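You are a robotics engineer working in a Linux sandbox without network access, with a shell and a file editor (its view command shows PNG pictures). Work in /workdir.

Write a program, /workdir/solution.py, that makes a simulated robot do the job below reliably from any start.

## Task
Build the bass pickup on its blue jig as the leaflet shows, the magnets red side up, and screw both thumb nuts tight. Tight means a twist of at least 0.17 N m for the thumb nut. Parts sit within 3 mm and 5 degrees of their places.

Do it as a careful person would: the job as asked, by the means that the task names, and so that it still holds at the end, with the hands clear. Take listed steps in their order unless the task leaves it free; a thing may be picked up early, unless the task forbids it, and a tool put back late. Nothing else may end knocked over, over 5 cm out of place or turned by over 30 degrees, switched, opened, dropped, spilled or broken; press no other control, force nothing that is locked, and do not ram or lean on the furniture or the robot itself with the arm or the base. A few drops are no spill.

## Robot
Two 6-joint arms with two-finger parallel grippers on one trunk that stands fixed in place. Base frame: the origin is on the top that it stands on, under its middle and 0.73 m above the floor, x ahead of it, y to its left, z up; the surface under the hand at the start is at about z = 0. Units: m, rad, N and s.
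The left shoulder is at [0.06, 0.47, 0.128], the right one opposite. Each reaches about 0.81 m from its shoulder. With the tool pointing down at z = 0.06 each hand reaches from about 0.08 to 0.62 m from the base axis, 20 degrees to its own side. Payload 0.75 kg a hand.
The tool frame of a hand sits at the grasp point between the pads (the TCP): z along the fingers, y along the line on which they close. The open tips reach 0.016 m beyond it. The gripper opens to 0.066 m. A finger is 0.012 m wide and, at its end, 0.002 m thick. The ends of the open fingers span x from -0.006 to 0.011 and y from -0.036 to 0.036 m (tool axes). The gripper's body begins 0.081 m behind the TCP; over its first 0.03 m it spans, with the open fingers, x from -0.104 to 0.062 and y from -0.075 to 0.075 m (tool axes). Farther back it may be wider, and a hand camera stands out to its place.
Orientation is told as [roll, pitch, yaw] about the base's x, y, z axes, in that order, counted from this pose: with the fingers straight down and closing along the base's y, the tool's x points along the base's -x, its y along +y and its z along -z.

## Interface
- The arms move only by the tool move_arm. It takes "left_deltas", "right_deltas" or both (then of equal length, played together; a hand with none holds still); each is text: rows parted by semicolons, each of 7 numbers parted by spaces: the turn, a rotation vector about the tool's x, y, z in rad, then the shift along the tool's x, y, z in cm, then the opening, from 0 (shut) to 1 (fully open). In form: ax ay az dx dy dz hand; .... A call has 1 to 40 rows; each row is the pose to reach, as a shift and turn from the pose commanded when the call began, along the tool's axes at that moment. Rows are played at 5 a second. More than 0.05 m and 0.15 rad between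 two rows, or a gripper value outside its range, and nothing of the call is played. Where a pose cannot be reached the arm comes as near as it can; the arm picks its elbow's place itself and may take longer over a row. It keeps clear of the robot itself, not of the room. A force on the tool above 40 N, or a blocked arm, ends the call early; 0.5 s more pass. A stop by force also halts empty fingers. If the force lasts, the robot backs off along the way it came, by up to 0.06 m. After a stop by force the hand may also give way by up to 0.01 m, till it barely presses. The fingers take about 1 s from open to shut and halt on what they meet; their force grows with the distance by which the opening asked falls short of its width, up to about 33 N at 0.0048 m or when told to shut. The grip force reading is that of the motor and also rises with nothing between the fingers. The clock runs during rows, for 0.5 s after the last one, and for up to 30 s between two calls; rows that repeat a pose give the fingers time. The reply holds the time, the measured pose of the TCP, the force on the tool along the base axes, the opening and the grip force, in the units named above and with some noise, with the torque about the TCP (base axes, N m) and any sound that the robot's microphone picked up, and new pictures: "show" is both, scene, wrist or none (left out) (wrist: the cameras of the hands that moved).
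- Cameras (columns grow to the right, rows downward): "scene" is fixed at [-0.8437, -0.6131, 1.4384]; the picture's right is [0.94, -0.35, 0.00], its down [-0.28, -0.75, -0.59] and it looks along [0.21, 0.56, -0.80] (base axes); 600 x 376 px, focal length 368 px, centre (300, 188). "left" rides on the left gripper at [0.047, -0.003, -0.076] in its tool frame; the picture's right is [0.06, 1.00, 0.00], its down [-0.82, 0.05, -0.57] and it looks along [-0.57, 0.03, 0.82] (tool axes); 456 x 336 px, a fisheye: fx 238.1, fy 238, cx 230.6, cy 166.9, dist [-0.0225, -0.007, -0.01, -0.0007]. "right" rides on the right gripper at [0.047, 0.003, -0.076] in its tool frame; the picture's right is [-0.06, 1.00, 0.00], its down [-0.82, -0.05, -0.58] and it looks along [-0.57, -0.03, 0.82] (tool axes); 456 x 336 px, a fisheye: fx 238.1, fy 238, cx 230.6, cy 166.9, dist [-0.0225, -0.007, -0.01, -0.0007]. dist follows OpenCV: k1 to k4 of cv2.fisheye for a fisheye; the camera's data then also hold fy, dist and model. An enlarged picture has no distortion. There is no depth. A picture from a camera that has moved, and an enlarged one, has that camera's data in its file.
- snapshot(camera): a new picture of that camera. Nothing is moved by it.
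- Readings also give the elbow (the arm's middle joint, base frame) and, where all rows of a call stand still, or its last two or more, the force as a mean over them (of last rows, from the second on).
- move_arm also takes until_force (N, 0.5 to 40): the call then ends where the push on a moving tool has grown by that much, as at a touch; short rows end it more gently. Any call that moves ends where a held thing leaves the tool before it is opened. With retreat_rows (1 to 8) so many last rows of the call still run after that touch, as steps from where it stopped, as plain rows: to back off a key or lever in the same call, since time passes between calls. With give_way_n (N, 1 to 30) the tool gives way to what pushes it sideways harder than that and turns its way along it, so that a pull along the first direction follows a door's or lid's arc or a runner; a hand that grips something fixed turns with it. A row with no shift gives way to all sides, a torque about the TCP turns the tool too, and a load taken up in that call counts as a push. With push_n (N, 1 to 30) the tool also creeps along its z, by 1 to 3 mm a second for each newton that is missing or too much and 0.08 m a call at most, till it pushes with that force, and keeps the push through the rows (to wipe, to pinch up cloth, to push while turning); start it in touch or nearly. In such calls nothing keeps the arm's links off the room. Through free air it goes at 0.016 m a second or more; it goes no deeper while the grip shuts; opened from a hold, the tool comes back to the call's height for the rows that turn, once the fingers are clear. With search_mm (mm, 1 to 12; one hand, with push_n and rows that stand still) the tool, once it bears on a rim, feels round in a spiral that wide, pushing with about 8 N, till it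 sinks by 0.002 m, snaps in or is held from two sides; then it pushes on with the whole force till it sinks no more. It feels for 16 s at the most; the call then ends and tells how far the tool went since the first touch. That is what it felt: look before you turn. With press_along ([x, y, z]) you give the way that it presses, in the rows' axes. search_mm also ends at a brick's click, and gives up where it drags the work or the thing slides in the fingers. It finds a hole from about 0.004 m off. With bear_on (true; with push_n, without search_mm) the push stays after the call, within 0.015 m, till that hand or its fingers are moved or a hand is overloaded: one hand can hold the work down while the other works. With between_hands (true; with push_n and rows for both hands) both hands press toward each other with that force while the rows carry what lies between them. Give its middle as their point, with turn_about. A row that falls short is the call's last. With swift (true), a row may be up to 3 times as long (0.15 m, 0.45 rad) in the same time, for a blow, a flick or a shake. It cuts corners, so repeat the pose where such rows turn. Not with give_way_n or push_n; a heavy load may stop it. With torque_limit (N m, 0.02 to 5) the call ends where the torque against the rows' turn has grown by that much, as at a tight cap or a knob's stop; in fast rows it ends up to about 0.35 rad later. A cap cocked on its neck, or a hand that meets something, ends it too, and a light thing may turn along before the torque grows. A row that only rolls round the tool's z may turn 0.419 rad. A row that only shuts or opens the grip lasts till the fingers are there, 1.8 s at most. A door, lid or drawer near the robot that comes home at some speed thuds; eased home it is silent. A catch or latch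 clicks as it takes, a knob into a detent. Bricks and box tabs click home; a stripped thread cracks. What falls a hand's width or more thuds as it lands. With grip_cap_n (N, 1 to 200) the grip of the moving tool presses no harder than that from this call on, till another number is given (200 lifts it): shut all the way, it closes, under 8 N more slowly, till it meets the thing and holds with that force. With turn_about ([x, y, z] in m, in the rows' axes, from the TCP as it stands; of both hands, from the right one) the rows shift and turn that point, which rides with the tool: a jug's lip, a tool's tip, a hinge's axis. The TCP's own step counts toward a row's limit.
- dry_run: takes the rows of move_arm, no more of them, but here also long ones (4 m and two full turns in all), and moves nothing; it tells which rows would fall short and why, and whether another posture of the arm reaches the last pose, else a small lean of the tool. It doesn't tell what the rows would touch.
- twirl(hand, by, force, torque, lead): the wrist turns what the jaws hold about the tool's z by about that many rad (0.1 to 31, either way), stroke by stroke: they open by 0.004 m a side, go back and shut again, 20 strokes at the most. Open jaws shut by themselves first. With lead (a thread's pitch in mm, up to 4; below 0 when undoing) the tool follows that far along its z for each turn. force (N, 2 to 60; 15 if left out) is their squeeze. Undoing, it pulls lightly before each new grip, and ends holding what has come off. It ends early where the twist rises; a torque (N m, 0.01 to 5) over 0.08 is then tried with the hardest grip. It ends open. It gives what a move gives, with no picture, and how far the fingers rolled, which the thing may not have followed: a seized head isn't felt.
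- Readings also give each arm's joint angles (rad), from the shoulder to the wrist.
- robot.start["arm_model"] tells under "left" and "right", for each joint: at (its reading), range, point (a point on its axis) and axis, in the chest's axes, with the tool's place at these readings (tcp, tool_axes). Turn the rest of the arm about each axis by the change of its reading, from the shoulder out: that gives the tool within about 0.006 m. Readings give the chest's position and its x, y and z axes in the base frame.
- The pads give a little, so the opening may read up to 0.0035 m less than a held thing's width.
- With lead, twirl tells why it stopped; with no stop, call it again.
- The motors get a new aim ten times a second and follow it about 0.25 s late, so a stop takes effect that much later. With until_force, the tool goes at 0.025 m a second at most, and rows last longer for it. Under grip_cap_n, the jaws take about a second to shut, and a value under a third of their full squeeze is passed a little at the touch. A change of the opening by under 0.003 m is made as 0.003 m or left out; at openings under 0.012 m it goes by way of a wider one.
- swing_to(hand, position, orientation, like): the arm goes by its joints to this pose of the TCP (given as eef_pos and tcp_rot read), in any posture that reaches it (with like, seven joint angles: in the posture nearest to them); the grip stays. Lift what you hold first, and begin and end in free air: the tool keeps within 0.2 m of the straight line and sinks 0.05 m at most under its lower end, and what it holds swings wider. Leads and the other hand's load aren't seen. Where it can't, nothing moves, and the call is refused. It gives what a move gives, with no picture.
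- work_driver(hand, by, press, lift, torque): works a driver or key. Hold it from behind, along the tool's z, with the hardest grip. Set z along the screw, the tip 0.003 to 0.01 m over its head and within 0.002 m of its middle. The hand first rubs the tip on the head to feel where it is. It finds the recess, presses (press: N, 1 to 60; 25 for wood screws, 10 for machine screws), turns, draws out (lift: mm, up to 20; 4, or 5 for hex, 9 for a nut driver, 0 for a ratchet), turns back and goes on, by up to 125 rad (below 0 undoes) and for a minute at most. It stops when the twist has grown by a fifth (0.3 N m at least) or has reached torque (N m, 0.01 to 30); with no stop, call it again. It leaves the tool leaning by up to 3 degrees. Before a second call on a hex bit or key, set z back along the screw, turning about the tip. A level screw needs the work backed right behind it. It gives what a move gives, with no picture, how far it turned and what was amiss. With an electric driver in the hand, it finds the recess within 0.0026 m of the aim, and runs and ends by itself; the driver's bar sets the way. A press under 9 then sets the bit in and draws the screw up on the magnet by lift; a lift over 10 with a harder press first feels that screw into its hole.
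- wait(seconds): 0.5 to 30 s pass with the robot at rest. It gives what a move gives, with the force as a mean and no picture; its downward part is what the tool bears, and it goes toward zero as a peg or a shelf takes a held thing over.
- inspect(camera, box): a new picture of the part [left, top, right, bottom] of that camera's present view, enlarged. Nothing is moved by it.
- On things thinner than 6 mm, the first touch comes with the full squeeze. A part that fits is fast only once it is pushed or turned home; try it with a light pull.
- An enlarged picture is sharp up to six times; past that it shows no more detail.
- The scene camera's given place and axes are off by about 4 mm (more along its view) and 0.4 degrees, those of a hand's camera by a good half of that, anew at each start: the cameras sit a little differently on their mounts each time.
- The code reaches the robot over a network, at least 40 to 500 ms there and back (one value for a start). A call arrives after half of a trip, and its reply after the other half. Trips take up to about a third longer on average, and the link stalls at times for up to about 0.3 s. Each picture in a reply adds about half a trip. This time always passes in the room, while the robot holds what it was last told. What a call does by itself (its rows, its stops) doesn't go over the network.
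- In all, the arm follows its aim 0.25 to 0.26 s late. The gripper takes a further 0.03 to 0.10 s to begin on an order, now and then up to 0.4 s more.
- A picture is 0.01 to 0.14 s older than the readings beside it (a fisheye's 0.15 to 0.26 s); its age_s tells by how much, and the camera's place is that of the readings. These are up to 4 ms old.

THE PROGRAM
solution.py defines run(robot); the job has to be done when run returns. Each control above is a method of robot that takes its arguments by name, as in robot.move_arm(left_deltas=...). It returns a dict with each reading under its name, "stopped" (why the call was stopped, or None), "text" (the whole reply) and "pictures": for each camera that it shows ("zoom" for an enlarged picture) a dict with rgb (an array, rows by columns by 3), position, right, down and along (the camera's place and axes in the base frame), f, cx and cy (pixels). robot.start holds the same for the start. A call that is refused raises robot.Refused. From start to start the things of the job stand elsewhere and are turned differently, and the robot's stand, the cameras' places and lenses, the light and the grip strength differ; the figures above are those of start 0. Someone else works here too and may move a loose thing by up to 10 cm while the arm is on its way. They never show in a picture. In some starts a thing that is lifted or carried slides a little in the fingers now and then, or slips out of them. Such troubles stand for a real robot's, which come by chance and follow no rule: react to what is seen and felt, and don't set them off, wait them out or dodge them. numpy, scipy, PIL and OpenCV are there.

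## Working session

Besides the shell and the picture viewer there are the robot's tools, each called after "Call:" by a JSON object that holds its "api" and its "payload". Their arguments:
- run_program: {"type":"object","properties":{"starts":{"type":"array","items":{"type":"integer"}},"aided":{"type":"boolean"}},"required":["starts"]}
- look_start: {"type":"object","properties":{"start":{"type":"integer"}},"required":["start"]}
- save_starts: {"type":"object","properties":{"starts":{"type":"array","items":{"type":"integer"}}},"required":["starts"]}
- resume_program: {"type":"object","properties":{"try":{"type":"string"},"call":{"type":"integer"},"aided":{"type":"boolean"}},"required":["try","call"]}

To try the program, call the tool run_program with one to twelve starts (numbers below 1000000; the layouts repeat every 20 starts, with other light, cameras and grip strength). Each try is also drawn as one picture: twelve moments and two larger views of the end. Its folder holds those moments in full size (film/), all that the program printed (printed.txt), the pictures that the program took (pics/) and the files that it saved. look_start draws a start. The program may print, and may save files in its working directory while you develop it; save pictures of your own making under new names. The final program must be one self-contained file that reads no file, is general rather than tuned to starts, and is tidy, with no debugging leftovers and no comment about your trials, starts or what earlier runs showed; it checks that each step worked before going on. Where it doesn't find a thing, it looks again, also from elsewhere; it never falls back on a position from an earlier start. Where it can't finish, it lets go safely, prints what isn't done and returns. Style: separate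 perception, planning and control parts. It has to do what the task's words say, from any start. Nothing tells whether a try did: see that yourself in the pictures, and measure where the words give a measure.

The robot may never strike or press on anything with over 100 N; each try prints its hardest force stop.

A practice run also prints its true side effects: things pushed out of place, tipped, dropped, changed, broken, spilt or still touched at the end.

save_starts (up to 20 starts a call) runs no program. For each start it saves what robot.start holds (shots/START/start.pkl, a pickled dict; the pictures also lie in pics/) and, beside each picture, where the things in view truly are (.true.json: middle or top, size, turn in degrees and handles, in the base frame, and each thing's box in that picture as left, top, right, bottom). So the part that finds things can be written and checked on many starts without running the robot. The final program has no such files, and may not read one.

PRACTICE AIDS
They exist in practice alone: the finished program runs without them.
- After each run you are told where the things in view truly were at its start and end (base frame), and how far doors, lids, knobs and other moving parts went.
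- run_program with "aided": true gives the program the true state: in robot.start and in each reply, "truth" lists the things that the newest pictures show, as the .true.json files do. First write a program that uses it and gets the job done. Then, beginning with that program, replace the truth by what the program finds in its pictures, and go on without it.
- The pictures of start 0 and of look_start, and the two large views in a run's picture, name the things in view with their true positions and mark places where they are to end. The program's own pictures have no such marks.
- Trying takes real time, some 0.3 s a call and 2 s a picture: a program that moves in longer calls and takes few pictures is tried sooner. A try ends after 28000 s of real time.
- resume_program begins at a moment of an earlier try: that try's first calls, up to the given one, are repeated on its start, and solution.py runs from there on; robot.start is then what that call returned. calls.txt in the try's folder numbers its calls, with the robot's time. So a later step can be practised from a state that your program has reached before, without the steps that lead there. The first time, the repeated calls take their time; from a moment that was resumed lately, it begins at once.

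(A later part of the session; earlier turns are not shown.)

```bash
cd /workdir; cat src/30_kin.py src/35_calib.py src/40_plan.py
```

```text
# ======================================================================================
# The arms' geometry and its calibration
# ======================================================================================

class Linkage:
    """An arm's joints, and how its true pose differs from what the motors read."""

    JOINTS = [0, 1, 3, 4, 5, 6]
    MOST_SWING, MOST_FOLD = 1.32, 2.42      # farther than this, shoulder and elbow near the trunk
    PLAY = np.array([0.015, 0.03, 0.03, 0.1, 0.05, 0.15])       # kept in hand for corrections, rad
    # Joint offsets, camera shift, camera turn, and sag of shoulder, elbow and wrist.
    EXPECTED = np.r_[np.zeros(12), 0.2, 0.25, 0.0]
    SPREAD = np.r_[[0.025] * 5, 0.05, [0.003] * 3, [0.005] * 3, 0.3, 0.3, 0.4]

    def __init__(self, start, side):
        model = start["arm_model"][side]
        chest = pose(np.array(start["chest axes"]).T, start["chest position"])
        self.zero = np.array(model["at"])[self.JOINTS]
        self.limits = np.array(model["range"])[self.JOINTS] + (0.06, -0.06)
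        self.limits[[0, 2], 1] = self.MOST_SWING, self.MOST_FOLD
        self.points = carry(chest, np.array(model["point"])[self.JOINTS])
        self.axes = unit(np.array(model["axis"])[self.JOINTS] @ chest[:3, :3].T)
        axes = Rotation.from_matrix(np.array(model["tool_axes"]).T).as_matrix()
        self.tool = chest @ pose(axes, model["tcp"])
        self.shoulder, elbow, wrist = self.points[[1, 2, 4]]
        self.upper, self.fore, self.hand = np.linalg.norm(np.diff([self.shoulder, elbow, wrist, self.tool[:3, 3]], axis=0), axis=1)
        self.signs = np.sign([self.axes[0] @ UP, 1, 1, self.axes[3] @ (wrist - elbow), 1, self.axes[5] @ self.tool[:3, 2]])
        self.origin = self.zero - self.signs * self._angles(self.tool)
        self.mount = inverse(self.tool) @ camera_pose(start["pictures"][side])
        self.errors = self.EXPECTED.copy()

    def forward(self, q):
        """The tool's pose and the Jacobian at these joint angles."""
        m, points, axes = np.eye(4), np.empty((6, 3)), np.empty((6, 3))
        for j in range(6):
            points[j], axes[j] = carry(m, self.points[j]), m[:3, :3] @ self.axes[j]
            step = turn(self.axes[j] * (q[j] - self.zero[j]))
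            step[:3, 3] = self.points[j] - step[:3, :3] @ self.points[j]
            m = m @ step
        m = m @ self.tool
        return m, np.vstack([np.cross(axes, m[:3, 3] - points).T, axes.T])

    def stretch(self, tool):
        """The share of its full length that the arm needs for this pose."""
        return np.linalg.norm(tool[:3, 3] - self.hand * tool[:3, 2] - self.shoulder) / (self.upper + self.fore)

    def _angles(self, tool):
        """The elbow-up solution, as plain angles between the links."""
        x, y, z = tool[:3, 3] - self.hand * tool[:3, 2] - self.shoulder
        azimuth, span = np.arctan2(y, x), np.linalg.norm((x, y, z))
        fold = np.arccos(np.clip((span ** 2 - self.upper ** 2 - self.fore ** 2) / (2 * self.upper * self.fore), -1, 1))
        slant = np.arccos(z / span) - np.arctan2(self.fore * np.sin(fold), self.upper + self.fore * np.cos(fold))
        out = np.array([np.cos(azimuth), np.sin(azimuth), 0])
        forearm = np.sin(slant + fold) * out + np.cos(slant + fold) * UP
        hinge = unit(np.cross(forearm, tool[:3, 2]))
        return np.array([azimuth, slant, fold, angle_about(forearm, np.cross(UP, out), hinge),
                         angle_about(hinge, forearm, tool[:3, 2]), angle_about(tool[:3, 2], hinge, tool[:3, 1])])

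    def joints_for(self, target):
        """The readings at which the tool truly has this pose, or None if it is out of range."""
        if self.stretch(target) > 0.993:
            return None
        q = wrap(self.origin + self.signs * self._angles(target))
        q = q - self.bend(q - self.errors[:6], self.errors)
        inside = (q > self.limits[:, 0]).all() and (q < self.limits[:, 1]).all()
        return q if inside and q[2] > self.origin[2] + 0.15 and q[4] > 0.25 else None

    def droop(self, q):
        """How far the arm's weight pulls each motor off its aim."""
        m, jacobian = self.forward(q)
        hand, wrist = (-jacobian[2] - np.cross(jacobian[3:].T, -back * m[:3, 2])[:, 2] for back in (0.13, 0.2))
        return hand * (0, 0.019, 0.046, 0.1, 0.07, 0) + np.eye(6)[1] * 0.036 * (wrist[1] - wrist[2])

    def bend(self, q, errors):
        """True joint angles less read ones."""
        return errors[:6] + np.r_[0, errors[12:14], errors[14], errors[14], 0] * self.droop(q)

    def true_tool(self, q, errors=None):
        errors = self.errors if errors is None else errors
        return self.forward(q + self.bend(q, errors))[0]

    def true_mount(self, errors=None):
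        errors = self.errors if errors is None else errors
        return nudge(errors[6:12]) @ self.mount

    def true_camera(self, q):
        return self.true_tool(q) @ self.true_mount()


TOPS = {FRAME: BOARD_TOP + REST_HEIGHT + 8 * MM, HOLDER: HOLDER_TOP, JIG: JIG_TOP}


@dataclass
class Record:
    """A shape's pose in the frame of the camera that saw it."""
    view: View
    shape: Shape
    relative: np.ndarray
    weight: np.ndarray

    def miss(self, errors, places):
        """From where it is seen to where it is; the fingers are where the tool is."""
        tool = self.view.linkage.true_tool(self.view.q, errors)
        return difference(tool @ self.view.linkage.true_mount(errors) @ self.relative, places.get(self.shape, tool))


class Calibration:
    """Finds the arms' errors from sightings of the fingers and of level things at rest."""

    FLOOR = np.diag(np.r_[[0.15 * MM] * 3, [1e-3] * 3] ** 2)

    def __init__(self, linkages):
        self.linkages = linkages
        self.records = []
        self.places = {}

    def add(self, view, sighting):
        weight = np.linalg.inv(np.linalg.cholesky(sighting.covariance / 4 + self.FLOOR))
        self.records.append(Record(view, sighting.shape, view.from_base @ sighting.pose, weight))

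    def solve(self):
        """Sets the linkages' errors and refines the places, whose heights are taken as known."""
        size = len(Linkage.SPREAD) * len(self.linkages)

        def unpack(x):
            errors = Linkage.EXPECTED + x[:size].reshape(len(self.linkages), -1) * Linkage.SPREAD
            moves = x[size:].reshape(-1, 4) * (0.1, 0.1, 0.3 * MM, 0.5)
            places = {shape: shift(*move[:2], move[2] + TOPS[shape] - m[2, 3]) @ m @ rot_z(move[3])
                      for (shape, m), move in zip(self.places.items(), moves)}
            return dict(zip(self.linkages, errors)), places

        def misses(x):
            errors, places = unpack(x)
            return np.concatenate([x] + [record.weight @ record.miss(errors[record.view.linkage], places)
                                         for record in self.records])

        x = least_squares(misses, np.zeros(size + 4 * len(self.places)), max_nfev=3).x
        errors, self.places = unpack(least_squares(misses, x, loss="cauchy", f_scale=2.5, max_nfev=6).x)
        for linkage in self.linkages:
            linkage.errors = errors[linkage]

    def agreeing(self, first):
        """How many of the records from this one on fit the solution."""
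        return sum(np.linalg.norm(record.miss(record.view.linkage.errors, self.places)[:3]) < 3 * MM
                   for record in self.records[first:])


# ======================================================================================
# Planning
# ======================================================================================

STANDOFF = 30 * MM      # how far the hand stays back from a part to look at it
LIFT = 20 * MM          # how far a part rises straight before the arm swings
HOVER = 9 * MM          # how high a part is held over its guide for the first look
LET_GO = 5 * MM         # by how much the fingers open to let go


class Bench:
    """What stands where: the jig, other fixed things, loose parts and parts already built in."""

    def __init__(self):
        self.jig = None
        self.fixed, self.loose, self.built = [], [], []
        self.free_spots = []

    def stack(self, jig=None, but=()):
        """The jig and the parts on it, but for those in the given seats (None: the jig)."""
        jig = self.jig if jig is None else jig
        return [Thing(JIG, jig) if seat is None else Thing(seat.shape, jig @ seat.offset)
                for seat in [None] + self.built if seat not in but and jig is not None]

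    def things(self, but=None):
        return self.stack() + self.fixed + [thing for thing in self.loose if thing is not but]

    def ground(self, points):
        """Height of the board or table under the points; beside the board, other things may lie."""
        along, back, _ = carry(inverse(self.jig), points).T
        return np.where(np.abs(along) > 0.40, 0.07, np.where(back > -0.152, BOARD_TOP, 0.0))

    def headroom(self, thing):
        """The gap to the ground, the leaflet's stand behind the jig and the robot's trunk."""
        points = carry(thing.pose, thing.shape.skin)
        if self.jig is None:
            return points[:, 2].min() - JIG_TOP
        along, back, _ = carry(inverse(self.jig), points).T
        leaflet = np.maximum(0.85 * (0.19 + 0.63 * (points[:, 2] - BOARD_TOP) - back), np.abs(along) - 0.22)
        return min((points[:, 2] - self.ground(points)).min(), leaflet.min(), points[:, 0].min() - 0.03)

    def elbowroom(self, thing, but=None):
        return min([clearance(thing, other) for other in self.things(but)], default=1.0)

    def room(self, thing, but=None):
        return min(self.headroom(thing), self.elbowroom(thing, but))

    def grounded(self, shape, m):
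        """The pose m, standing on the ground if it is within the cameras' error of it."""
        corners = carry(m, shape.corners)
        height = (corners[:, 2] - self.ground(corners)).min()
        return raised(m, -height) if -4 * MM < height < 3 * MM else m

    def safe_height(self):
        return max([thing.shape.highest(thing.pose) for thing in self.things()], default=0.1) + 15 * MM


@dataclass(eq=False)
class Grasp:
    """The tool's pose in a part's frame, and the part's width between the fingers."""
    tool: np.ndarray
    width: float
    cost: float


def pinches(axis, width, point, reach, cost=0.0, offset=FINGERTIP[0], leans=range(0, 360, 9)):
    """Grasps across an axis of a part, whose fingers reach past a point in it (all in mm)."""
    across = np.eye(3)[axis]
    down = -UP if axis == 1 else np.eye(3)[1]
    grasps = []
    for sign, lean in itertools.product((1, -1), leans):
        along = carry(turn(across * lean * DEG), down)
        axes = np.c_[np.cross(sign * across, along), sign * across, along]
        tool = pose(axes, np.array(point) * MM) @ shift(-offset, 0, reach * MM - FINGERTIP[2])
        grasps.append(Grasp(tool, width * MM, cost))
    return grasps


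ASLANT = range(-45, 46, 9)
GRASPS = {
    PLATE: pinches(1, 50, (0, 0, -1.25), 3.5, leans=ASLANT) + pinches(1, 50, (0, 0, -1.25), 0.9, 2, leans=ASLANT),
    FRAME: pinches(1, 50, (0, 0, -4), 2.5, leans=ASLANT) + pinches(1, 50, (0, 0, -3), 1, 1, leans=ASLANT),
    MAGNET: pinches(1, 8, (0, 0, -2), 2.2, leans=ASLANT) + pinches(1, 8, (10, 0, -4), 1.5, 1) + pinches(2, 8, (10, 0, -4), 1.5, 1),
    COIL: (pinches(1, 22, (0, 0, -6), 4, leans=ASLANT) + pinches(1, 22, (0, 0, -0.75), 1.9, 1, leans=(0, -9, 9))
           + pinches(1, 22, (27, 0, -6), 3, 1.5) + pinches(2, 14, (22, 0, -7), 3, 1.5)),
    POLE: pinches(1, 9.5, (0, 0, -4.5), 3.5, leans=ASLANT) + pinches(1, 9.5, (0, 0, -6), 1.2, 1, leans=range(-90, 91, 6)),
    COVER: pinches(1, 50.8, (0, 0, -6), 5, leans=ASLANT),
    NUT: pinches(1, 23.6, (0, 0, -4.75), 3.25, 0.3) + pinches(1, 23.6, (0, 0, -4.75), 3.25, 0, 0, (0,))[:1],
}
TWIRLING_GRASP = GRASPS[NUT][-1]


@dataclass
class Stance:
    """A part's pose when it is taken or let go, the fingers' opening there, and how far it then sinks."""
    cost: float
    pose: np.ndarray
    opening: float
    drop: float = 0.0


@dataclass
class Move:
    """A way to carry a part: to a seat, or (without one) to a spot where it can be taken anew."""
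    cost: float
    linkage: Linkage
    grasp: Grasp
    pick: Stance
    place: Stance
    seat: Seat = None


def cheapest(bounds, evaluate, patience):
    """Evaluates options in the order of their least possible cost, till no better one is likely."""
    outcomes = []
    for index in np.argsort(bounds):
        least = min((outcome.cost for outcome in outcomes), default=np.inf)
        if bounds[index] >= least - 0.05 or len(outcomes) == patience:
            break
        outcomes += filter(None, [evaluate(index, bounds[index])])
    return min(outcomes, key=lambda outcome: outcome.cost, default=None)


def awkwardness(linkage, tools):
    """A cost for leaning the hand and stretching the arm, for each of the tool poses."""
    lean = np.arccos(np.clip(-tools[:, 2, 2], -1, 1))
    wrists = tools[:, :3, 3] - (linkage.hand + LIFT) * tools[:, :3, 2] - linkage.shoulder
    stretch = np.linalg.norm(wrists, axis=1) / (linkage.upper + linkage.fore)
    swing = np.abs(np.arctan2(wrists[:, 1], wrists[:, 0]))
    cost = (lean / 0.5) ** 2 + (tools[:, 2, 1] / 0.4) ** 2 + (np.maximum(stretch - 0.95, 0) / 0.04) ** 2
    return np.where((lean < 64 * DEG) & (stretch < 1) & (swing < linkage.MOST_SWING + 0.08), cost, np.inf)


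def turns_needed(shape, m):
    """How many quarter turns between the fingers it takes to bring a part upright."""
    along, _, up = m[2, :3]
    if (abs(up) if shape.two_faced else up) > 0.7:
        return 0
    return 1 if (up > -0.7 if shape.is_round else abs(along) > 0.7) else 2


class Planner:
    """Chooses the arm, the grasp and the postures for each move."""

    def __init__(self, bench, linkages):
        self.bench, self.linkages = bench, linkages
        self.random = np.random.default_rng(0)
        self.unrest = 0.0       # grows with failures, so that other ways get tried

    def plan(self, part, seat, by_way_of_spot=False):
        """The part's move to its seat or, if there is none, to a spot from which there will be."""
        return (not by_way_of_spot and self.to_seat(part, part.pose, seat)) or self.to_spot(part, seat)

    def to_seat(self, part, m, seat, patience=5):
        grasps = [TWIRLING_GRASP] if part.shape is NUT else GRASPS[part.shape]
        goals = seat.shape.twins(self.bench.jig @ seat.offset)
        move = self._best_move(part, m, grasps, goals, 0.0, partial(self._over_seat, seat), patience)
        return move and replace(move, seat=seat)

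    def to_spot(self, part, seat):
        shape, turns = part.shape, turns_needed(part.shape, part.pose)
        lies = [np.eye(4)] if turns < 2 else rolls(90) if shape.is_round else [rot_y(np.pi / 2), rot_y(-np.pi / 2)]
        middle = carry(self.bench.jig, (0, -0.08, 0))[:2]
        goals = [self._standing(shape, spot, yaw, lie)
                 for spot in self.bench.free_spots for yaw in np.arange(12) * 30 * DEG for lie in lies]
        if not goals:
            return None
        costs = np.array([4 * np.linalg.norm(m[:2, 3] - middle) for m in goals])

        def has_sequel(m):
            if turns < 2:
                return self.to_seat(part, m, seat, 1)
            upright = np.array([self._standing(shape, m[:2, 3], yaw, np.eye(4)) for yaw in np.arange(6) * 60 * DEG])
            return self._best_move(part, m, GRASPS[shape], upright, 0.0, lambda *args: Stance(0, m, 0), 1)

        return self._best_move(part, part.pose, GRASPS[shape], np.array(goals), costs,
                               partial(self._over_spot, part, has_sequel), 1)

    def _standing(self, shape, spot, yaw, lie):
        m = shift(*spot) @ rot_z(yaw) @ lie @ shift(*-shape.middle)
        return raised(m, BOARD_TOP - shape.lowest(m))

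    def _best_move(self, part, m, grasps, goals, goal_costs, over_goal, patience):
        starts = part.shape.twins(m)
        ways = [(linkage, grasp, self._stirred(awkwardness(linkage, starts @ grasp.tool)),
                 self._stirred(awkwardness(linkage, goals @ grasp.tool) + goal_costs))
                for linkage in self.linkages for grasp in grasps]

        def evaluate(index, bound):
            linkage, grasp, picks, places = ways[index]
            pick = cheapest(picks, lambda k, cost: self._over_part(part, linkage, grasp, starts[k], cost), 2 * patience)
            place = pick and cheapest(places, lambda k, cost: over_goal(linkage, grasp, goals[k], cost), patience)
            return place and Move(bound - picks.min() - places.min() + pick.cost + place.cost, linkage, grasp, pick, place)

        bounds = np.array([grasp.cost + picks.min() + places.min() for _, grasp, picks, places in ways])
        return cheapest(self._stirred(bounds), evaluate, patience)

    def _stirred(self, costs):
        return costs + self.random.uniform(0, 0.02 + self.unrest, len(costs))

    def _reaches(self, linkage, tool, rise, part=None):
        """Whether the hand can be at this pose, draw back from it and rise from it, with some play."""
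        for m in (tool @ shift(z=-STANDOFF - 5 * MM), raised(tool, rise + 5 * MM), tool):
            q = linkage.joints_for(m)
            if q is None or (np.abs(q - linkage.limits.mean(axis=1)) > np.ptp(linkage.limits, axis=1) / 2 - linkage.PLAY).any():
                return False
        return self.bench.room(Thing(HAND, tool), part) > 8 * MM

    def _finger_room(self, tool, widths, part=None):
        return min(self.bench.elbowroom(Thing(fingers(width), tool), part) for width in widths)

    def _over_part(self, part, linkage, grasp, m, cost):
        tool = m @ grasp.tool
        if self.bench.headroom(Thing(fingers(grasp.width + 8 * MM), tool)) < 0.2 * MM:
            return None
        if not self._reaches(linkage, tool, LIFT, part):
            return None
        stances = []
        for margin in (7 * MM, 4.5 * MM, 2.5 * MM):
            opening = grasp.width + 2 * margin
            room = self._finger_room(tool, (grasp.width, opening), part)
            if room > 0.5 * MM:
                stances.append(Stance(cost + (7 * MM - margin) / (5 * MM) + max(0, 4 * MM - room) / (2 * MM), m, opening))
            if room > 4 * MM:
                break
        return min(stances, key=lambda stance: stance.cost, default=None)

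    def _over_seat(self, seat, linkage, grasp, m, cost):
        tool, opening = m @ grasp.tool, grasp.width + LET_GO
        if not self._reaches(linkage, tool, seat.entry + HOVER):
            return None
        drop = 0.0
        while drop <= seat.entry - seat.catch:
            lack = 0.5 * MM - self._finger_room(raised(tool, drop), (grasp.width, opening))
            if lack <= 0:
                return Stance(cost + 0.5 * drop / seat.entry, m, opening, drop)
            drop += max(lack, 0.2 * MM)
        return None

    def _over_spot(self, part, has_sequel, linkage, grasp, m, cost):
        tool, opening = m @ grasp.tool, grasp.width + 2 * LET_GO
        hand, there = Thing(fingers(opening), tool), Thing(part.shape, m)
        fits = (self.bench.headroom(hand) > 0.5 * MM and self.bench.elbowroom(there, part) > 12 * MM
                and self._reaches(linkage, tool, LIFT, part) and self.bench.elbowroom(hand, part) > 5 * MM)
        return Stance(cost, m, opening) if fits and has_sequel(m) else None

    def viewpoint(self, linkage, target, distance, yaw, pitch=0.0, row=130):
        """A posture that shows the target on this row of the picture; the hand leans if it has to."""
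        slope = (row - 167) / 238
        axes = rot_z(yaw) @ rot_y(pitch) @ pose(TOOL_DOWN)
        tool = shift(*-carry(axes @ linkage.true_mount(), distance * np.array([0, np.sin(slope), np.cos(slope)]))) @ axes
        inward = unit((linkage.shoulder - target) * (1, 1, 0))
        for lean, way in itertools.product(np.arange(0, 0.7, 0.12), (inward, (1, 0, 0), -inward)):
            m = shift(*target) @ turn(lean * np.cross(UP, way)) @ tool
            q = linkage.joints_for(m)
            if q is not None and min(self.bench.room(Thing(shape, m)) for shape in (HAND, fingers(0.066))) > 12 * MM:
                return q
        return None

    def route(self, linkage, start, end, load=None):
        """Postures from start to end that keep the hand and its load above everything."""
        bodies = [Thing(HAND, np.eye(4)), Thing(fingers(0.066 if load is None else 0.05), np.eye(4))] + [load] * bool(load)
        height = self.bench.safe_height()

        def lack(q):
            placed = [Thing(body.shape, linkage.true_tool(q) @ body.pose) for body in bodies]
            return max(height - min(thing.shape.lowest(thing.pose) for thing in placed), 10 * MM - self.bench.headroom(placed[0]))

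        def lifted(q):
            for _ in range(4):
                missing = min(lack(q), 0.08)
                if missing < 2 * MM:
                    break
                upright = linkage.joints_for(raised(linkage.true_tool(q), missing))
                q = q - np.eye(6)[1] * missing / 0.5 if upright is None else upright
            return q

        if np.abs(end - start).max() < 0.08:
            return [end]
        count = 2 + int(np.abs(end - start).max() / 0.25)
        return [lifted(q) for q in np.linspace(lifted(start), lifted(end), count)] + [end]
```

```bash
cd /workdir; cat src/50_arm.py src/60_scout.py
```

```text
# ======================================================================================
# Control
# ======================================================================================

class Arm:
    """Moves one soft arm to true poses, working against the friction in its joints.

    A joint comes to rest anywhere in a band around its aim, and slips by some millirad once it
    is pulled beyond that band. So each move leads the joints by their friction.
    """

    LAG = np.array([6.0, 11.5, 7.0, 2.5, 2.5, 4.0]) * 1e-3          # how far a moving joint trails, rad
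    LEAST_SLIP = np.array([1.5, 2.0, 2.0, 2.5, 2.5, 2.5]) * 1e-3    # the shortest step that it makes
    SCATTER = np.array([1.2, 1.5, 1.5, 1.2, 1.4, 1.5]) * 1e-3       # by how much a step goes astray
    SHOULDER = np.eye(6)[1]
    FULL_WIDTH = 0.066

    def __init__(self, robot, side):
        self.robot, self.side = robot, side
        self.linkage = Linkage(robot.start, side)
        self.lens = Lens(robot.start["pictures"][side])
        self.opening = 1.0
        self.bias = np.zeros(6)
        self.read(robot.start)
        self.rebase()

    def read(self, reply):
        """Joins the coarse angle readings with the fine position reading."""
        side = self.side
        rotation = Rotation.from_euler("xyz", reply[side + "_tcp_rot"]).as_matrix() @ TOOL_DOWN
        rough = np.array(reply[side + "_joint angles"])[Linkage.JOINTS]
        m, jacobian = self.linkage.forward(rough)
        miss = np.r_[reply[side + "_eef_pos"] - m[:3, 3], rotvec_of(pose(rotation) @ inverse(m))]
        weighted = jacobian.T * np.repeat([225.0, 1.0], 3)
        self.q = rough + np.linalg.solve(weighted @ jacobian + np.eye(6), weighted @ miss)
        self.width = reply[side + "_gripper_width"]
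        self.reply = reply

    @property
    def tool(self):
        return self.linkage.true_tool(self.q)

    def photograph(self, box=None):
        """A picture from the hand camera, enlarged to the box if one is given."""
        if box is None:
            picture = self.robot.snapshot(camera=self.side)["pictures"][self.side]
        else:
            picture = self.robot.inspect(camera=self.side, box=[int(edge) for edge in box])["pictures"]["zoom"]
        return View(picture, self.linkage, self.q.copy(), self.width)

    def look_at(self, points, margin):
        """An enlarged picture of these points and a margin around them."""
        seen = carry(inverse(self.linkage.true_camera(self.q)), points)
        pixels = self.lens.pixels(seen)
        half = np.maximum(np.ptp(pixels, axis=0) / 2 + margin * self.lens.focal / np.linalg.norm(seen, axis=1).mean(), 30)
        middle = np.clip((pixels.min(axis=0) + pixels.max(axis=0)) / 2, 0, self.lens.size)
        return self.photograph(np.r_[np.maximum(middle - half, 0), np.minimum(middle + half, self.lens.size)])

    def _command_for(self, q):
        return self.linkage.forward(q - self.linkage.droop(q) - self.bias)[0]

    def rebase(self):
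        """Takes the present posture for the one commanded."""
        self.aim = self.q.copy()
        self.sent = self._command_for(self.q)

    def play(self, path, width=None, free=False, **options):
        """Sends joint postures as rows; tells whether they were played to the end.

        free: the arm touches nothing, so that where it ends shows how the motors' aim has drifted.
        """
        if width is not None:
            self.opening = float(np.clip(width / self.FULL_WIDTH, 0, 1))
        before = expected = self.q
        for q in path:
            expected = np.clip(expected, q - self.LAG, q + self.LAG)
        while len(path):
            turned = np.abs(np.array(path[:40]) - self.aim)[:, [0, 3, 4, 5]].sum(axis=1)
            count = max(1, int(np.argmax(np.r_[turned > 2.8, True])))
            part, path = path[:count], path[count:]
            steps = [difference(self.sent, self._command_for(q)) for q in part]
            rows = "; ".join(" ".join("%.5f" % v for v in (*step[3:], *step[:3] * 100, self.opening)) for step in steps)
            self.read(self.robot.move_arm(**{self.side + "_deltas": rows}, **options))
            self.aim, self.sent = np.array(part[-1]), self._command_for(part[-1])
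            if self.reply["stopped"] or any("out of reach" in key for key in self.reply):
                say(self.side, "STOP", self.reply["stopped"], [k for k in self.reply if "reach" in k])  # dev
                self.rebase()
                return False
        if free:
            self._learn_drift(self.q - before, expected - before)
        return True

    def _learn_drift(self, moved, expected):
        surprise = moved - expected
        pulled, slipped = np.abs(expected) > 1e-3, np.abs(moved) > np.maximum(1.3e-3, 0.3 * np.minimum(np.abs(expected), 0.01))
        drift = 0.6 * surprise * (pulled | slipped) + np.sign(surprise) * (1e-3 * (pulled > slipped) + 0.5 * self.LAG * (slipped > pulled))
        self.bias += drift
        self.aim += drift

    def _spaced(self, postures, step):
        """Postures along the given ones, at most a step apart, easing in and out."""
        dense = np.vstack([np.linspace(a, b, 8, endpoint=False) for a, b in zip(postures, postures[1:])] + [postures[-1]])
        tools = [self.linkage.forward(q)[0] for q in dense]
        effort = np.cumsum([0] + [max(gap(a, b) / step, np.linalg.norm(difference(a, b)[3:]) / 0.12, 1e-9)
                                  for a, b in zip(tools, tools[1:])])
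        count = int(np.ceil(effort[-1])) + 1
        pace = np.minimum(1.0, 0.5 * np.minimum(np.arange(count) + 1, count - np.arange(count)))
        marks = np.cumsum(pace) / pace.sum() * effort[-1]
        return [np.array([np.interp(mark, effort, dense[:, j]) for j in range(6)]) for mark in marks]

    def follow(self, postures, step, width=None, **options):
        """Goes through the postures, leading each joint by its friction."""
        path = self._spaced([self.q] + list(postures), step)
        way, led = np.zeros(6), []
        for before, q in zip([self.q] + path, path):
            way = np.where(np.abs(q - before) > 3e-4, np.sign(q - before), way)
            led.append(q + way * self.LAG)
        return self.play(led + [led[-1], path[-1]], width, **options)

    def straight(self, target, step=0.012, width=None, **options):
        """Takes the tool along a straight line to the target."""
        start = self.tool
        swing = difference(start, target)[3:]
        postures = [self.linkage.joints_for(pose((start @ turn(share * swing))[:3, :3], place))
                    for count in [2 + int(gap(start, target) / 0.02)]
                    for share, place in zip(np.linspace(0, 1, count), np.linspace(start[:3, 3], target[:3, 3], count))][1:]
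        return all(q is not None for q in postures) and self.follow(postures, step, width, **options)

    def settle(self, target, point, aside, height, yaw=0.012, rounds=8):
        """Nudges joints till a point that rides with the tool is within the tolerances of its place."""
        tolerances = np.array([aside, aside, height, 0.018, 0.018, yaw])
        for remaining in range(rounds, -1, -1):
            tool = self.tool
            miss = np.r_[carry(target, point) - carry(tool, point), rotvec_of(target @ inverse(tool))] / tolerances
            there = np.hypot(*miss[:2]) < 1 and (np.abs(miss[2:]) < (1, 1.5, 1.5, 1)).all()
            if there or not remaining:
                break
            slopes = self.linkage.forward(self.q)[1]
            slopes[:3] += np.cross(slopes[3:].T, tool[:3, :3] @ point).T
            need = self._best_slip(slopes / tolerances[:, None], miss)
            before, way = self.q.copy(), np.sign(need)
            if not self.play([before + need + way * self.LAG] * 3 + [before + need], free=True):
                return False
            SLIPS.append((need, self.bias.copy(), self.q - before))  # dev
        say("   settle", rounds - remaining, there, miss * tolerances * 1e3)  # dev
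        return there

    def _best_slip(self, slopes, wanted):
        """Steps for the few joints that make good the most of a miss, given that each step goes astray."""
        def option(joints):
            steps = np.zeros(6)
            steps[joints] = np.linalg.lstsq(slopes[:, joints], wanted, rcond=1e-3)[0]
            steps = np.sign(steps) * np.maximum(np.abs(steps), self.LEAST_SLIP)
            return np.sum((slopes @ steps - wanted) ** 2) + np.sum((slopes * self.SCATTER)[:, joints] ** 2), steps

        subsets = (list(joints) for size in range(1, 7) for joints in itertools.combinations(range(6), size))
        return min(map(option, subsets), key=lambda pair: pair[0])[1]

    def shoulder_turn(self, height):
        """The turn of the shoulder alone that raises the tool by this height."""
        return self.SHOULDER * height / self.linkage.forward(self.q)[1][2, 1]

    def dip(self, depth):
        """Lowers the tool a little by the shoulder alone, which leaves the other joints where they stick."""
        start, step = self.q.copy(), self.shoulder_turn(-depth)
        lead = self.SHOULDER * self.LAG * np.sign(step)
        return self.play([start + lead + share * step for share in (0.2, 0.4, 0.6, 0.8, 1, 1)] + [start + step])

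    def feel_in(self, down, radius, push):
        """Lets the arm bear down and feel round for the hole, then eases it."""
        along = [float(v) for v in down @ self.tool[:3, :3]]
        self.play([self.aim] * 2, push_n=push, search_mm=radius / MM, press_along=along)
        say("   felt", [k + ": " + str(v) for k, v in self.reply.items() if not k.startswith(("left_", "right_", "chest", "text", "pictures", "truth", "time", "left joints", "right joints"))], self.reply[self.side + "_ft_force"])  # dev
        self.rebase()

    def grip(self, width):
        """Opens or shuts the fingers with the arm at rest."""
        self.play([self.aim] * 2, width)

    def holds(self, width):
        return width - 4.5 * MM < self.width < width + 2 * MM


class Crew:
    """Both arms. Only one at a time works over the bench; the other waits at its side."""

    def __init__(self, robot):
        self.arms = {arm.linkage: arm for arm in (Arm(robot, "left"), Arm(robot, "right"))}
        self.bench = Bench()
        self.planner = Planner(self.bench, list(self.arms))
        self.out = set(self.arms.values())

    def arm_for(self, place):
        return min(self.arms.values(), key=lambda arm: np.linalg.norm(arm.linkage.shoulder - place))

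    def park(self, arm):
        if arm in self.out:
            rest = shift(*arm.linkage.shoulder[:2] * (1, 0.85) + (0.24, 0), 0.2) @ pose(TOOL_DOWN)
            self._go(arm, arm.linkage.joints_for(rest), arm.FULL_WIDTH, None)
            self.out.remove(arm)

    def travel(self, arm, q, width=None, load=None):
        """Takes the arm to a posture, over everything that stands about."""
        for other in self.out - {arm}:
            self.park(other)
        self.out.add(arm)
        return q is not None and self._go(arm, q, width, load)

    def _go(self, arm, q, width, load):
        route = self.planner.route(arm.linkage, arm.q, q, load)
        if width is not None and width > arm.width + 3 * MM and len(route) > 1 and arm.tool[2, 3] < self.bench.safe_height():
            arm.follow(route[:1], 0.035)
            route = route[1:]
        return arm.follow(route, 0.035, width, free=True)


# ======================================================================================
# Finding things with the hand cameras
# ======================================================================================

class Failure(Exception):
    """The job cannot go on."""


class Scout:
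    """Calibrates the arms and keeps the bench's list of things up to date."""

    SURVEY_BOX = (130, 0, 330, 170)
    FINGER_BOX = (150, 100, 310, 240)
    # Views for the calibration: distance, and yaw and pitch of the left hand (the right one mirrors it).
    LANDMARK_VIEWS = ((0.2, 0, 0.3), (0.21, 1.3, 0), (0.26, -0.6, -0.3), (0.18, -1.57, 0), (0.26, -1.57, 0.35), (0.2, -2.9, 0))
    JIG_VIEWS = ((0.22, -2.6, 0), (0.2, -1.57, -0.15), (0.22, -0.6, -0.3))
    SURE = 0.38

    def __init__(self, crew):
        self.crew, self.bench, self.planner = crew, crew.bench, crew.planner
        self.refuted = []

    # ---- calibration ----

    def calibrate(self):
        """Each arm views its fingers, a flat landmark on its side and the jig from several postures."""
        calibration = Calibration(list(self.crew.arms))
        for arm, landmark in zip(self.crew.arms.values(), (FRAME, HOLDER)):
            self._view_landmark(calibration, arm, landmark, self.LANDMARK_VIEWS)
            view = arm.photograph(self.FINGER_BOX)
            calibration.add(view, acquire(view, fingers(view.width), view.tool, 8 * MM))
            self._view_landmark(calibration, arm, JIG, self.JIG_VIEWS)
        jig = calibration.places[JIG]
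        self.bench.jig = jig if jig[0, 1] > 0 else jig @ rot_z(np.pi)
        self.bench.fixed = [Thing(HOLDER, calibration.places[HOLDER])]
        say("calibrated", [(s.name, m[:3, 3] * 1e3) for s, m in calibration.places.items()], [k.errors * 1e3 for k in self.crew.arms])  # dev

    def _view_landmark(self, calibration, arm, shape, stances):
        """Adds the views to the calibration; starts over if they do not agree, as when the thing was moved."""
        side = np.sign(arm.linkage.shoulder[1])
        for attempt in range(4):
            kept = len(calibration.records)
            known = shape in calibration.places
            if not known and not self._spot_landmark(calibration, arm, shape, attempt):
                continue
            for distance, yaw, pitch in stances:
                m = calibration.places[shape]
                if self.crew.travel(arm, self.planner.viewpoint(arm.linkage, m[:3, 3], distance, side * yaw, pitch), 0.04):
                    view = arm.look_at(carry(m, shape.corners), 22 * MM)
                    found = self._fit_landmark(view, shape, m)
                    say(" landmark", shape.name, round(found.score, 2), difference(m, found.pose) * 1e3); show(view, found)  # dev
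                    if found.score > 0.3:
                        calibration.add(view, found)
                        calibration.solve()
            if calibration.agreeing(kept) > len(stances) / 2:
                return
            del calibration.records[kept:]
            if not known:
                del calibration.places[shape]
        raise Failure("the %s was not found" % shape.name)

    def _spot_landmark(self, calibration, arm, shape, attempt):
        """Finds a landmark roughly, in one wide picture."""
        side = np.sign(arm.linkage.shoulder[1])
        x, y = ((0.3, 0.0), (0.36, 0.06), (0.26, -0.06), (0.33, 0.12))[attempt]
        target = np.array([x, side * (y + (0.06 if shape is JIG else 0.21)), BOARD_TOP])
        self.crew.travel(arm, self.planner.viewpoint(arm.linkage, target, 0.29, 0, row=85), 0.04)
        view = arm.photograph((100, 0, 360, 190))
        foot = np.r_[0, 0, TOPS[shape] + shape.lowest(np.eye(4))]
        rough = search([view], shape, target * (1, 1, 0) + foot - (0.12, 0.14, 0), target * (1, 1, 0) + foot + (0.12, 0.14, 0), 4)
        found = max((self._fit_landmark(view, shape, level(s.pose)) for s in rough), key=lambda s: s.score, default=None)
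        say(" spot", shape.name, [round(s.score, 2) for s in rough], found.score, found.pose[:3, 3] * 1e3); show(view, found)  # dev
        if found is None or found.score < 0.3:
            return False
        calibration.places[shape] = raised(level(found.pose), TOPS[shape] - found.pose[2, 3])
        return True

    @staticmethod
    def _fit_landmark(view, shape, m):
        """Fits a level landmark, trying several distances since the camera's height is not yet known."""
        starts = [shift(*share * (view.eye - m[:3, 3])) @ m for share in (0, -0.05, 0.05)]
        spread = np.r_[[0.02] * 3, [0.02 if shape is JIG else 0.1] * 3]
        return max((acquire(view, shape, start, 35 * MM, 0.14, spread=spread) for start in starts), key=lambda s: s.score)

    # ---- surveys ----

    def _views_of(self, stations, distance):
        """A picture from each station: a point on the board and the yaw to look at it with."""
        views = []
        for target, yaw in stations:
            target = np.r_[target, BOARD_TOP]
            nearest = self.crew.arm_for(target)
            for arm in sorted(self.crew.arms.values(), key=lambda arm: arm is not nearest):
                if self.crew.travel(arm, self.planner.viewpoint(arm.linkage, target, distance, yaw, row=85), arm.FULL_WIDTH):
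                    views.append(arm.photograph(self.SURVEY_BOX))
                    break
        return views

    def survey(self, shapes, stagger=0.0, height=21 * MM):
        """Looks over the whole bench for the parts of these shapes that are not accounted for."""
        x, y = self.bench.jig[:2, 3]
        columns = y + stagger + np.array([-0.35, -0.19, -0.03, 0.13, 0.29])
        stations = []
        for side in (columns[columns < 0], columns[columns >= 0][::-1]):
            facing = -np.sign(side[0]) * 3.0
            rows = [(x + dx + stagger / 3, column) for k, column in enumerate(side) for dx in (-0.08, 0.07)[::(-1) ** k]]
            stations += [(target, 0.0) for target in rows] + [(target, facing) for target in rows[::-1]]
        views = self._views_of(stations, 0.29)
        self._take_stock(views, shapes, np.array([0.08, y - 0.47, 0]), np.array([x + 0.2, y + 0.42, height]))
        if not self.bench.free_spots:
            self.bench.free_spots = free_spots(views, self.bench.jig)

    def search_around(self, shape, place, span, height=21 * MM):
        """Looks for a part near a place, from all round."""
        side = -np.sign(self.crew.arm_for(place).linkage.shoulder[1])
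        views = self._views_of([(place[:2], side * yaw) for yaw in (-1.4, 0, 1.5, 3.0)], 0.15 + 1.2 * span)
        self._take_stock(views, [shape], np.r_[place[:2] - span, 0], np.r_[place[:2] + span, height])

    def _take_stock(self, views, shapes, low, high):
        for shape in shapes:
            for lies in [[lie] for lie in shape.lies] if shape is POLE else [shape.lies]:
                missing = (sum(seat.shape is shape and seat not in self.bench.built for seat in SEATS)
                           - sum(part.shape is shape for part in self.bench.loose))
                if missing > 0 and views:
                    self._add_best(views, shape, lies, missing, low, high)

    def _add_best(self, views, shape, lies, missing, low, high):
        for view in views:
            view.others = self.bench.things()
        sightings = search(views, shape, low, high, missing + 5, lies)
        for found in sightings:
            found.score -= 0.2 * sum(other.shape is shape and np.linalg.norm(other.middle - found.middle) < 6 * MM for other in self.refuted)
        say(" stock", shape.name, [(round(s.score, 2), *np.round(s.middle * 1e3).astype(int).tolist()) for s in sightings[:missing + 2]])  # dev
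        for found in sorted(sightings, key=lambda found: -found.score):
            if missing and found.score > self.SURE and self.bench.elbowroom(found) > -2.5 * MM:
                found.pose = self.bench.grounded(shape, shape.squared(right_way_up(views, found).pose, 8 * DEG))
                self.bench.loose.append(found)
                missing -= 1

    def forget(self, part):
        self.bench.loose.remove(part)
        self.refuted.append(part)

    # ---- close looks ----

    def sight_part(self, arm, part, m):
        """A loose part as the hand sees it from close by, or None if it is not there."""
        shape = part.shape
        view = arm.look_at(carry(m, shape.corners), 8 * MM)
        view.others = self.bench.things(but=part)
        swing = 0.0 if shape.is_round and abs(m[2, 2]) > 0.9 else 0.07
        found = acquire(view, shape, m, 7 * MM, swing, spread=spread_at(m, 6 * MM, 3 * MM, 0.08, 0.1), blur=3.0)
        flat = shape.squared(found.pose)
        if flat is not found.pose:
            found = fit([view], shape, flat, spread_at(flat, 2 * MM, 2 * MM, 0.006, 0.05), 0.6 * MM)
        if shape.doubles:
            found = right_way_up([view], found)
        say("  sight", shape.name, round(found.score, 2), found.count, difference(m, found.pose) * 1e3); show(view, found)  # dev
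        return found if found.score > 0.3 and found.count > 20 else None

    def sight_stack(self, view, seat, jig, screens, span):
        """The jig's pose, judged by the part that guides this seat."""
        shape, offset = (JIG, np.eye(4)) if seat.guide is None else (seat.guide.shape, seat.guide.offset)
        view.others = self.bench.stack(jig, but=[seat.guide]) + screens
        spread = spread_at(jig, span, span / 2, 0.005, 0.015)
        found = acquire(view, shape, jig @ offset, span, spread=spread)
        say("  stack", shape.name, round(found.score, 2), found.count, difference(jig @ offset, found.pose) * 1e3)  # dev
        self.last = found  # dev
        return found.pose @ inverse(offset) if found.score > 0.2 else jig

    def sight_held(self, view, shape, held, span):
        """The pose of the part in the hand, in the tool's frame."""
        view.others = []
        m = view.tool @ held
        spread = np.sqrt(np.r_[np.square([span, 0.5 * MM, span]) @ held[:3, :3] ** 2,
                               np.square([0.03, 25 * span, 0.03]) @ held[:3, :3] ** 2])
        found = acquire(view, shape, m, span, 25 * span, view.tool[:3, 1], spread)
        say("  held", shape.name, round(found.score, 2), found.count, difference(m, found.pose) * 1e3)  # dev
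        self.last_held = found  # dev
        return inverse(view.tool) @ found.pose if found.score > 0.2 else held

    def sight_fit(self, arm, seat, jig, held, span):
        """The held part and its seat in one picture, so that the arm's own errors drop out."""
        view = arm.look_at(np.vstack([carry(arm.tool @ held, seat.shape.corners), self._surroundings(seat, jig)]), 3 * MM + span)
        held = self.sight_held(view, seat.shape, held, span)
        jig = self.sight_stack(view, seat, jig, [Thing(seat.shape, view.tool @ held)], span)
        show(view, self.last, self.last_held)  # dev
        return jig, held

    @staticmethod
    def _surroundings(seat, jig):
        """What a picture has to show for the seat's guide to be found in it."""
        if seat.guide is None:
            return carry(jig, JIG.corners[JIG.corners[:, 0] * seat.offset[0, 3] >= 0])
        return carry(jig @ seat.offset, block(max(25 * MM, seat.shape.radius), 14 * MM, 0, -3 * MM))

    def sight_seated(self, arm, seat, jig, m):
        """A part that was let go at its seat, and by how much it is off."""
        view = arm.look_at(np.vstack([carry(m, seat.shape.corners), self._surroundings(seat, jig)]), 6 * MM)
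        seen = self.sight_stack(view, seat, jig, [Thing(seat.shape, m)], 3 * MM)
        m = seen @ inverse(jig) @ m
        view.others = self.bench.stack(seen)
        spread = spread_at(m, 1.5 * MM, 3 * MM, 0.03, 0.03)
        heights = np.arange(0, seat.entry + 2 * MM, 2 * MM)
        found = max((fit([view], seat.shape, raised(m, height), spread, 1.2 * MM) for height in heights),
                    key=lambda s: (s.score - 0.2) * s.count)
        say("  seated", seat.shape.name, round(found.score, 2), found.count, difference(m, found.pose) * 1e3); show(view, self.last, found)  # dev
        return replace(found, pose=self.bench.jig @ inverse(seen) @ found.pose), difference(m, found.pose)
```

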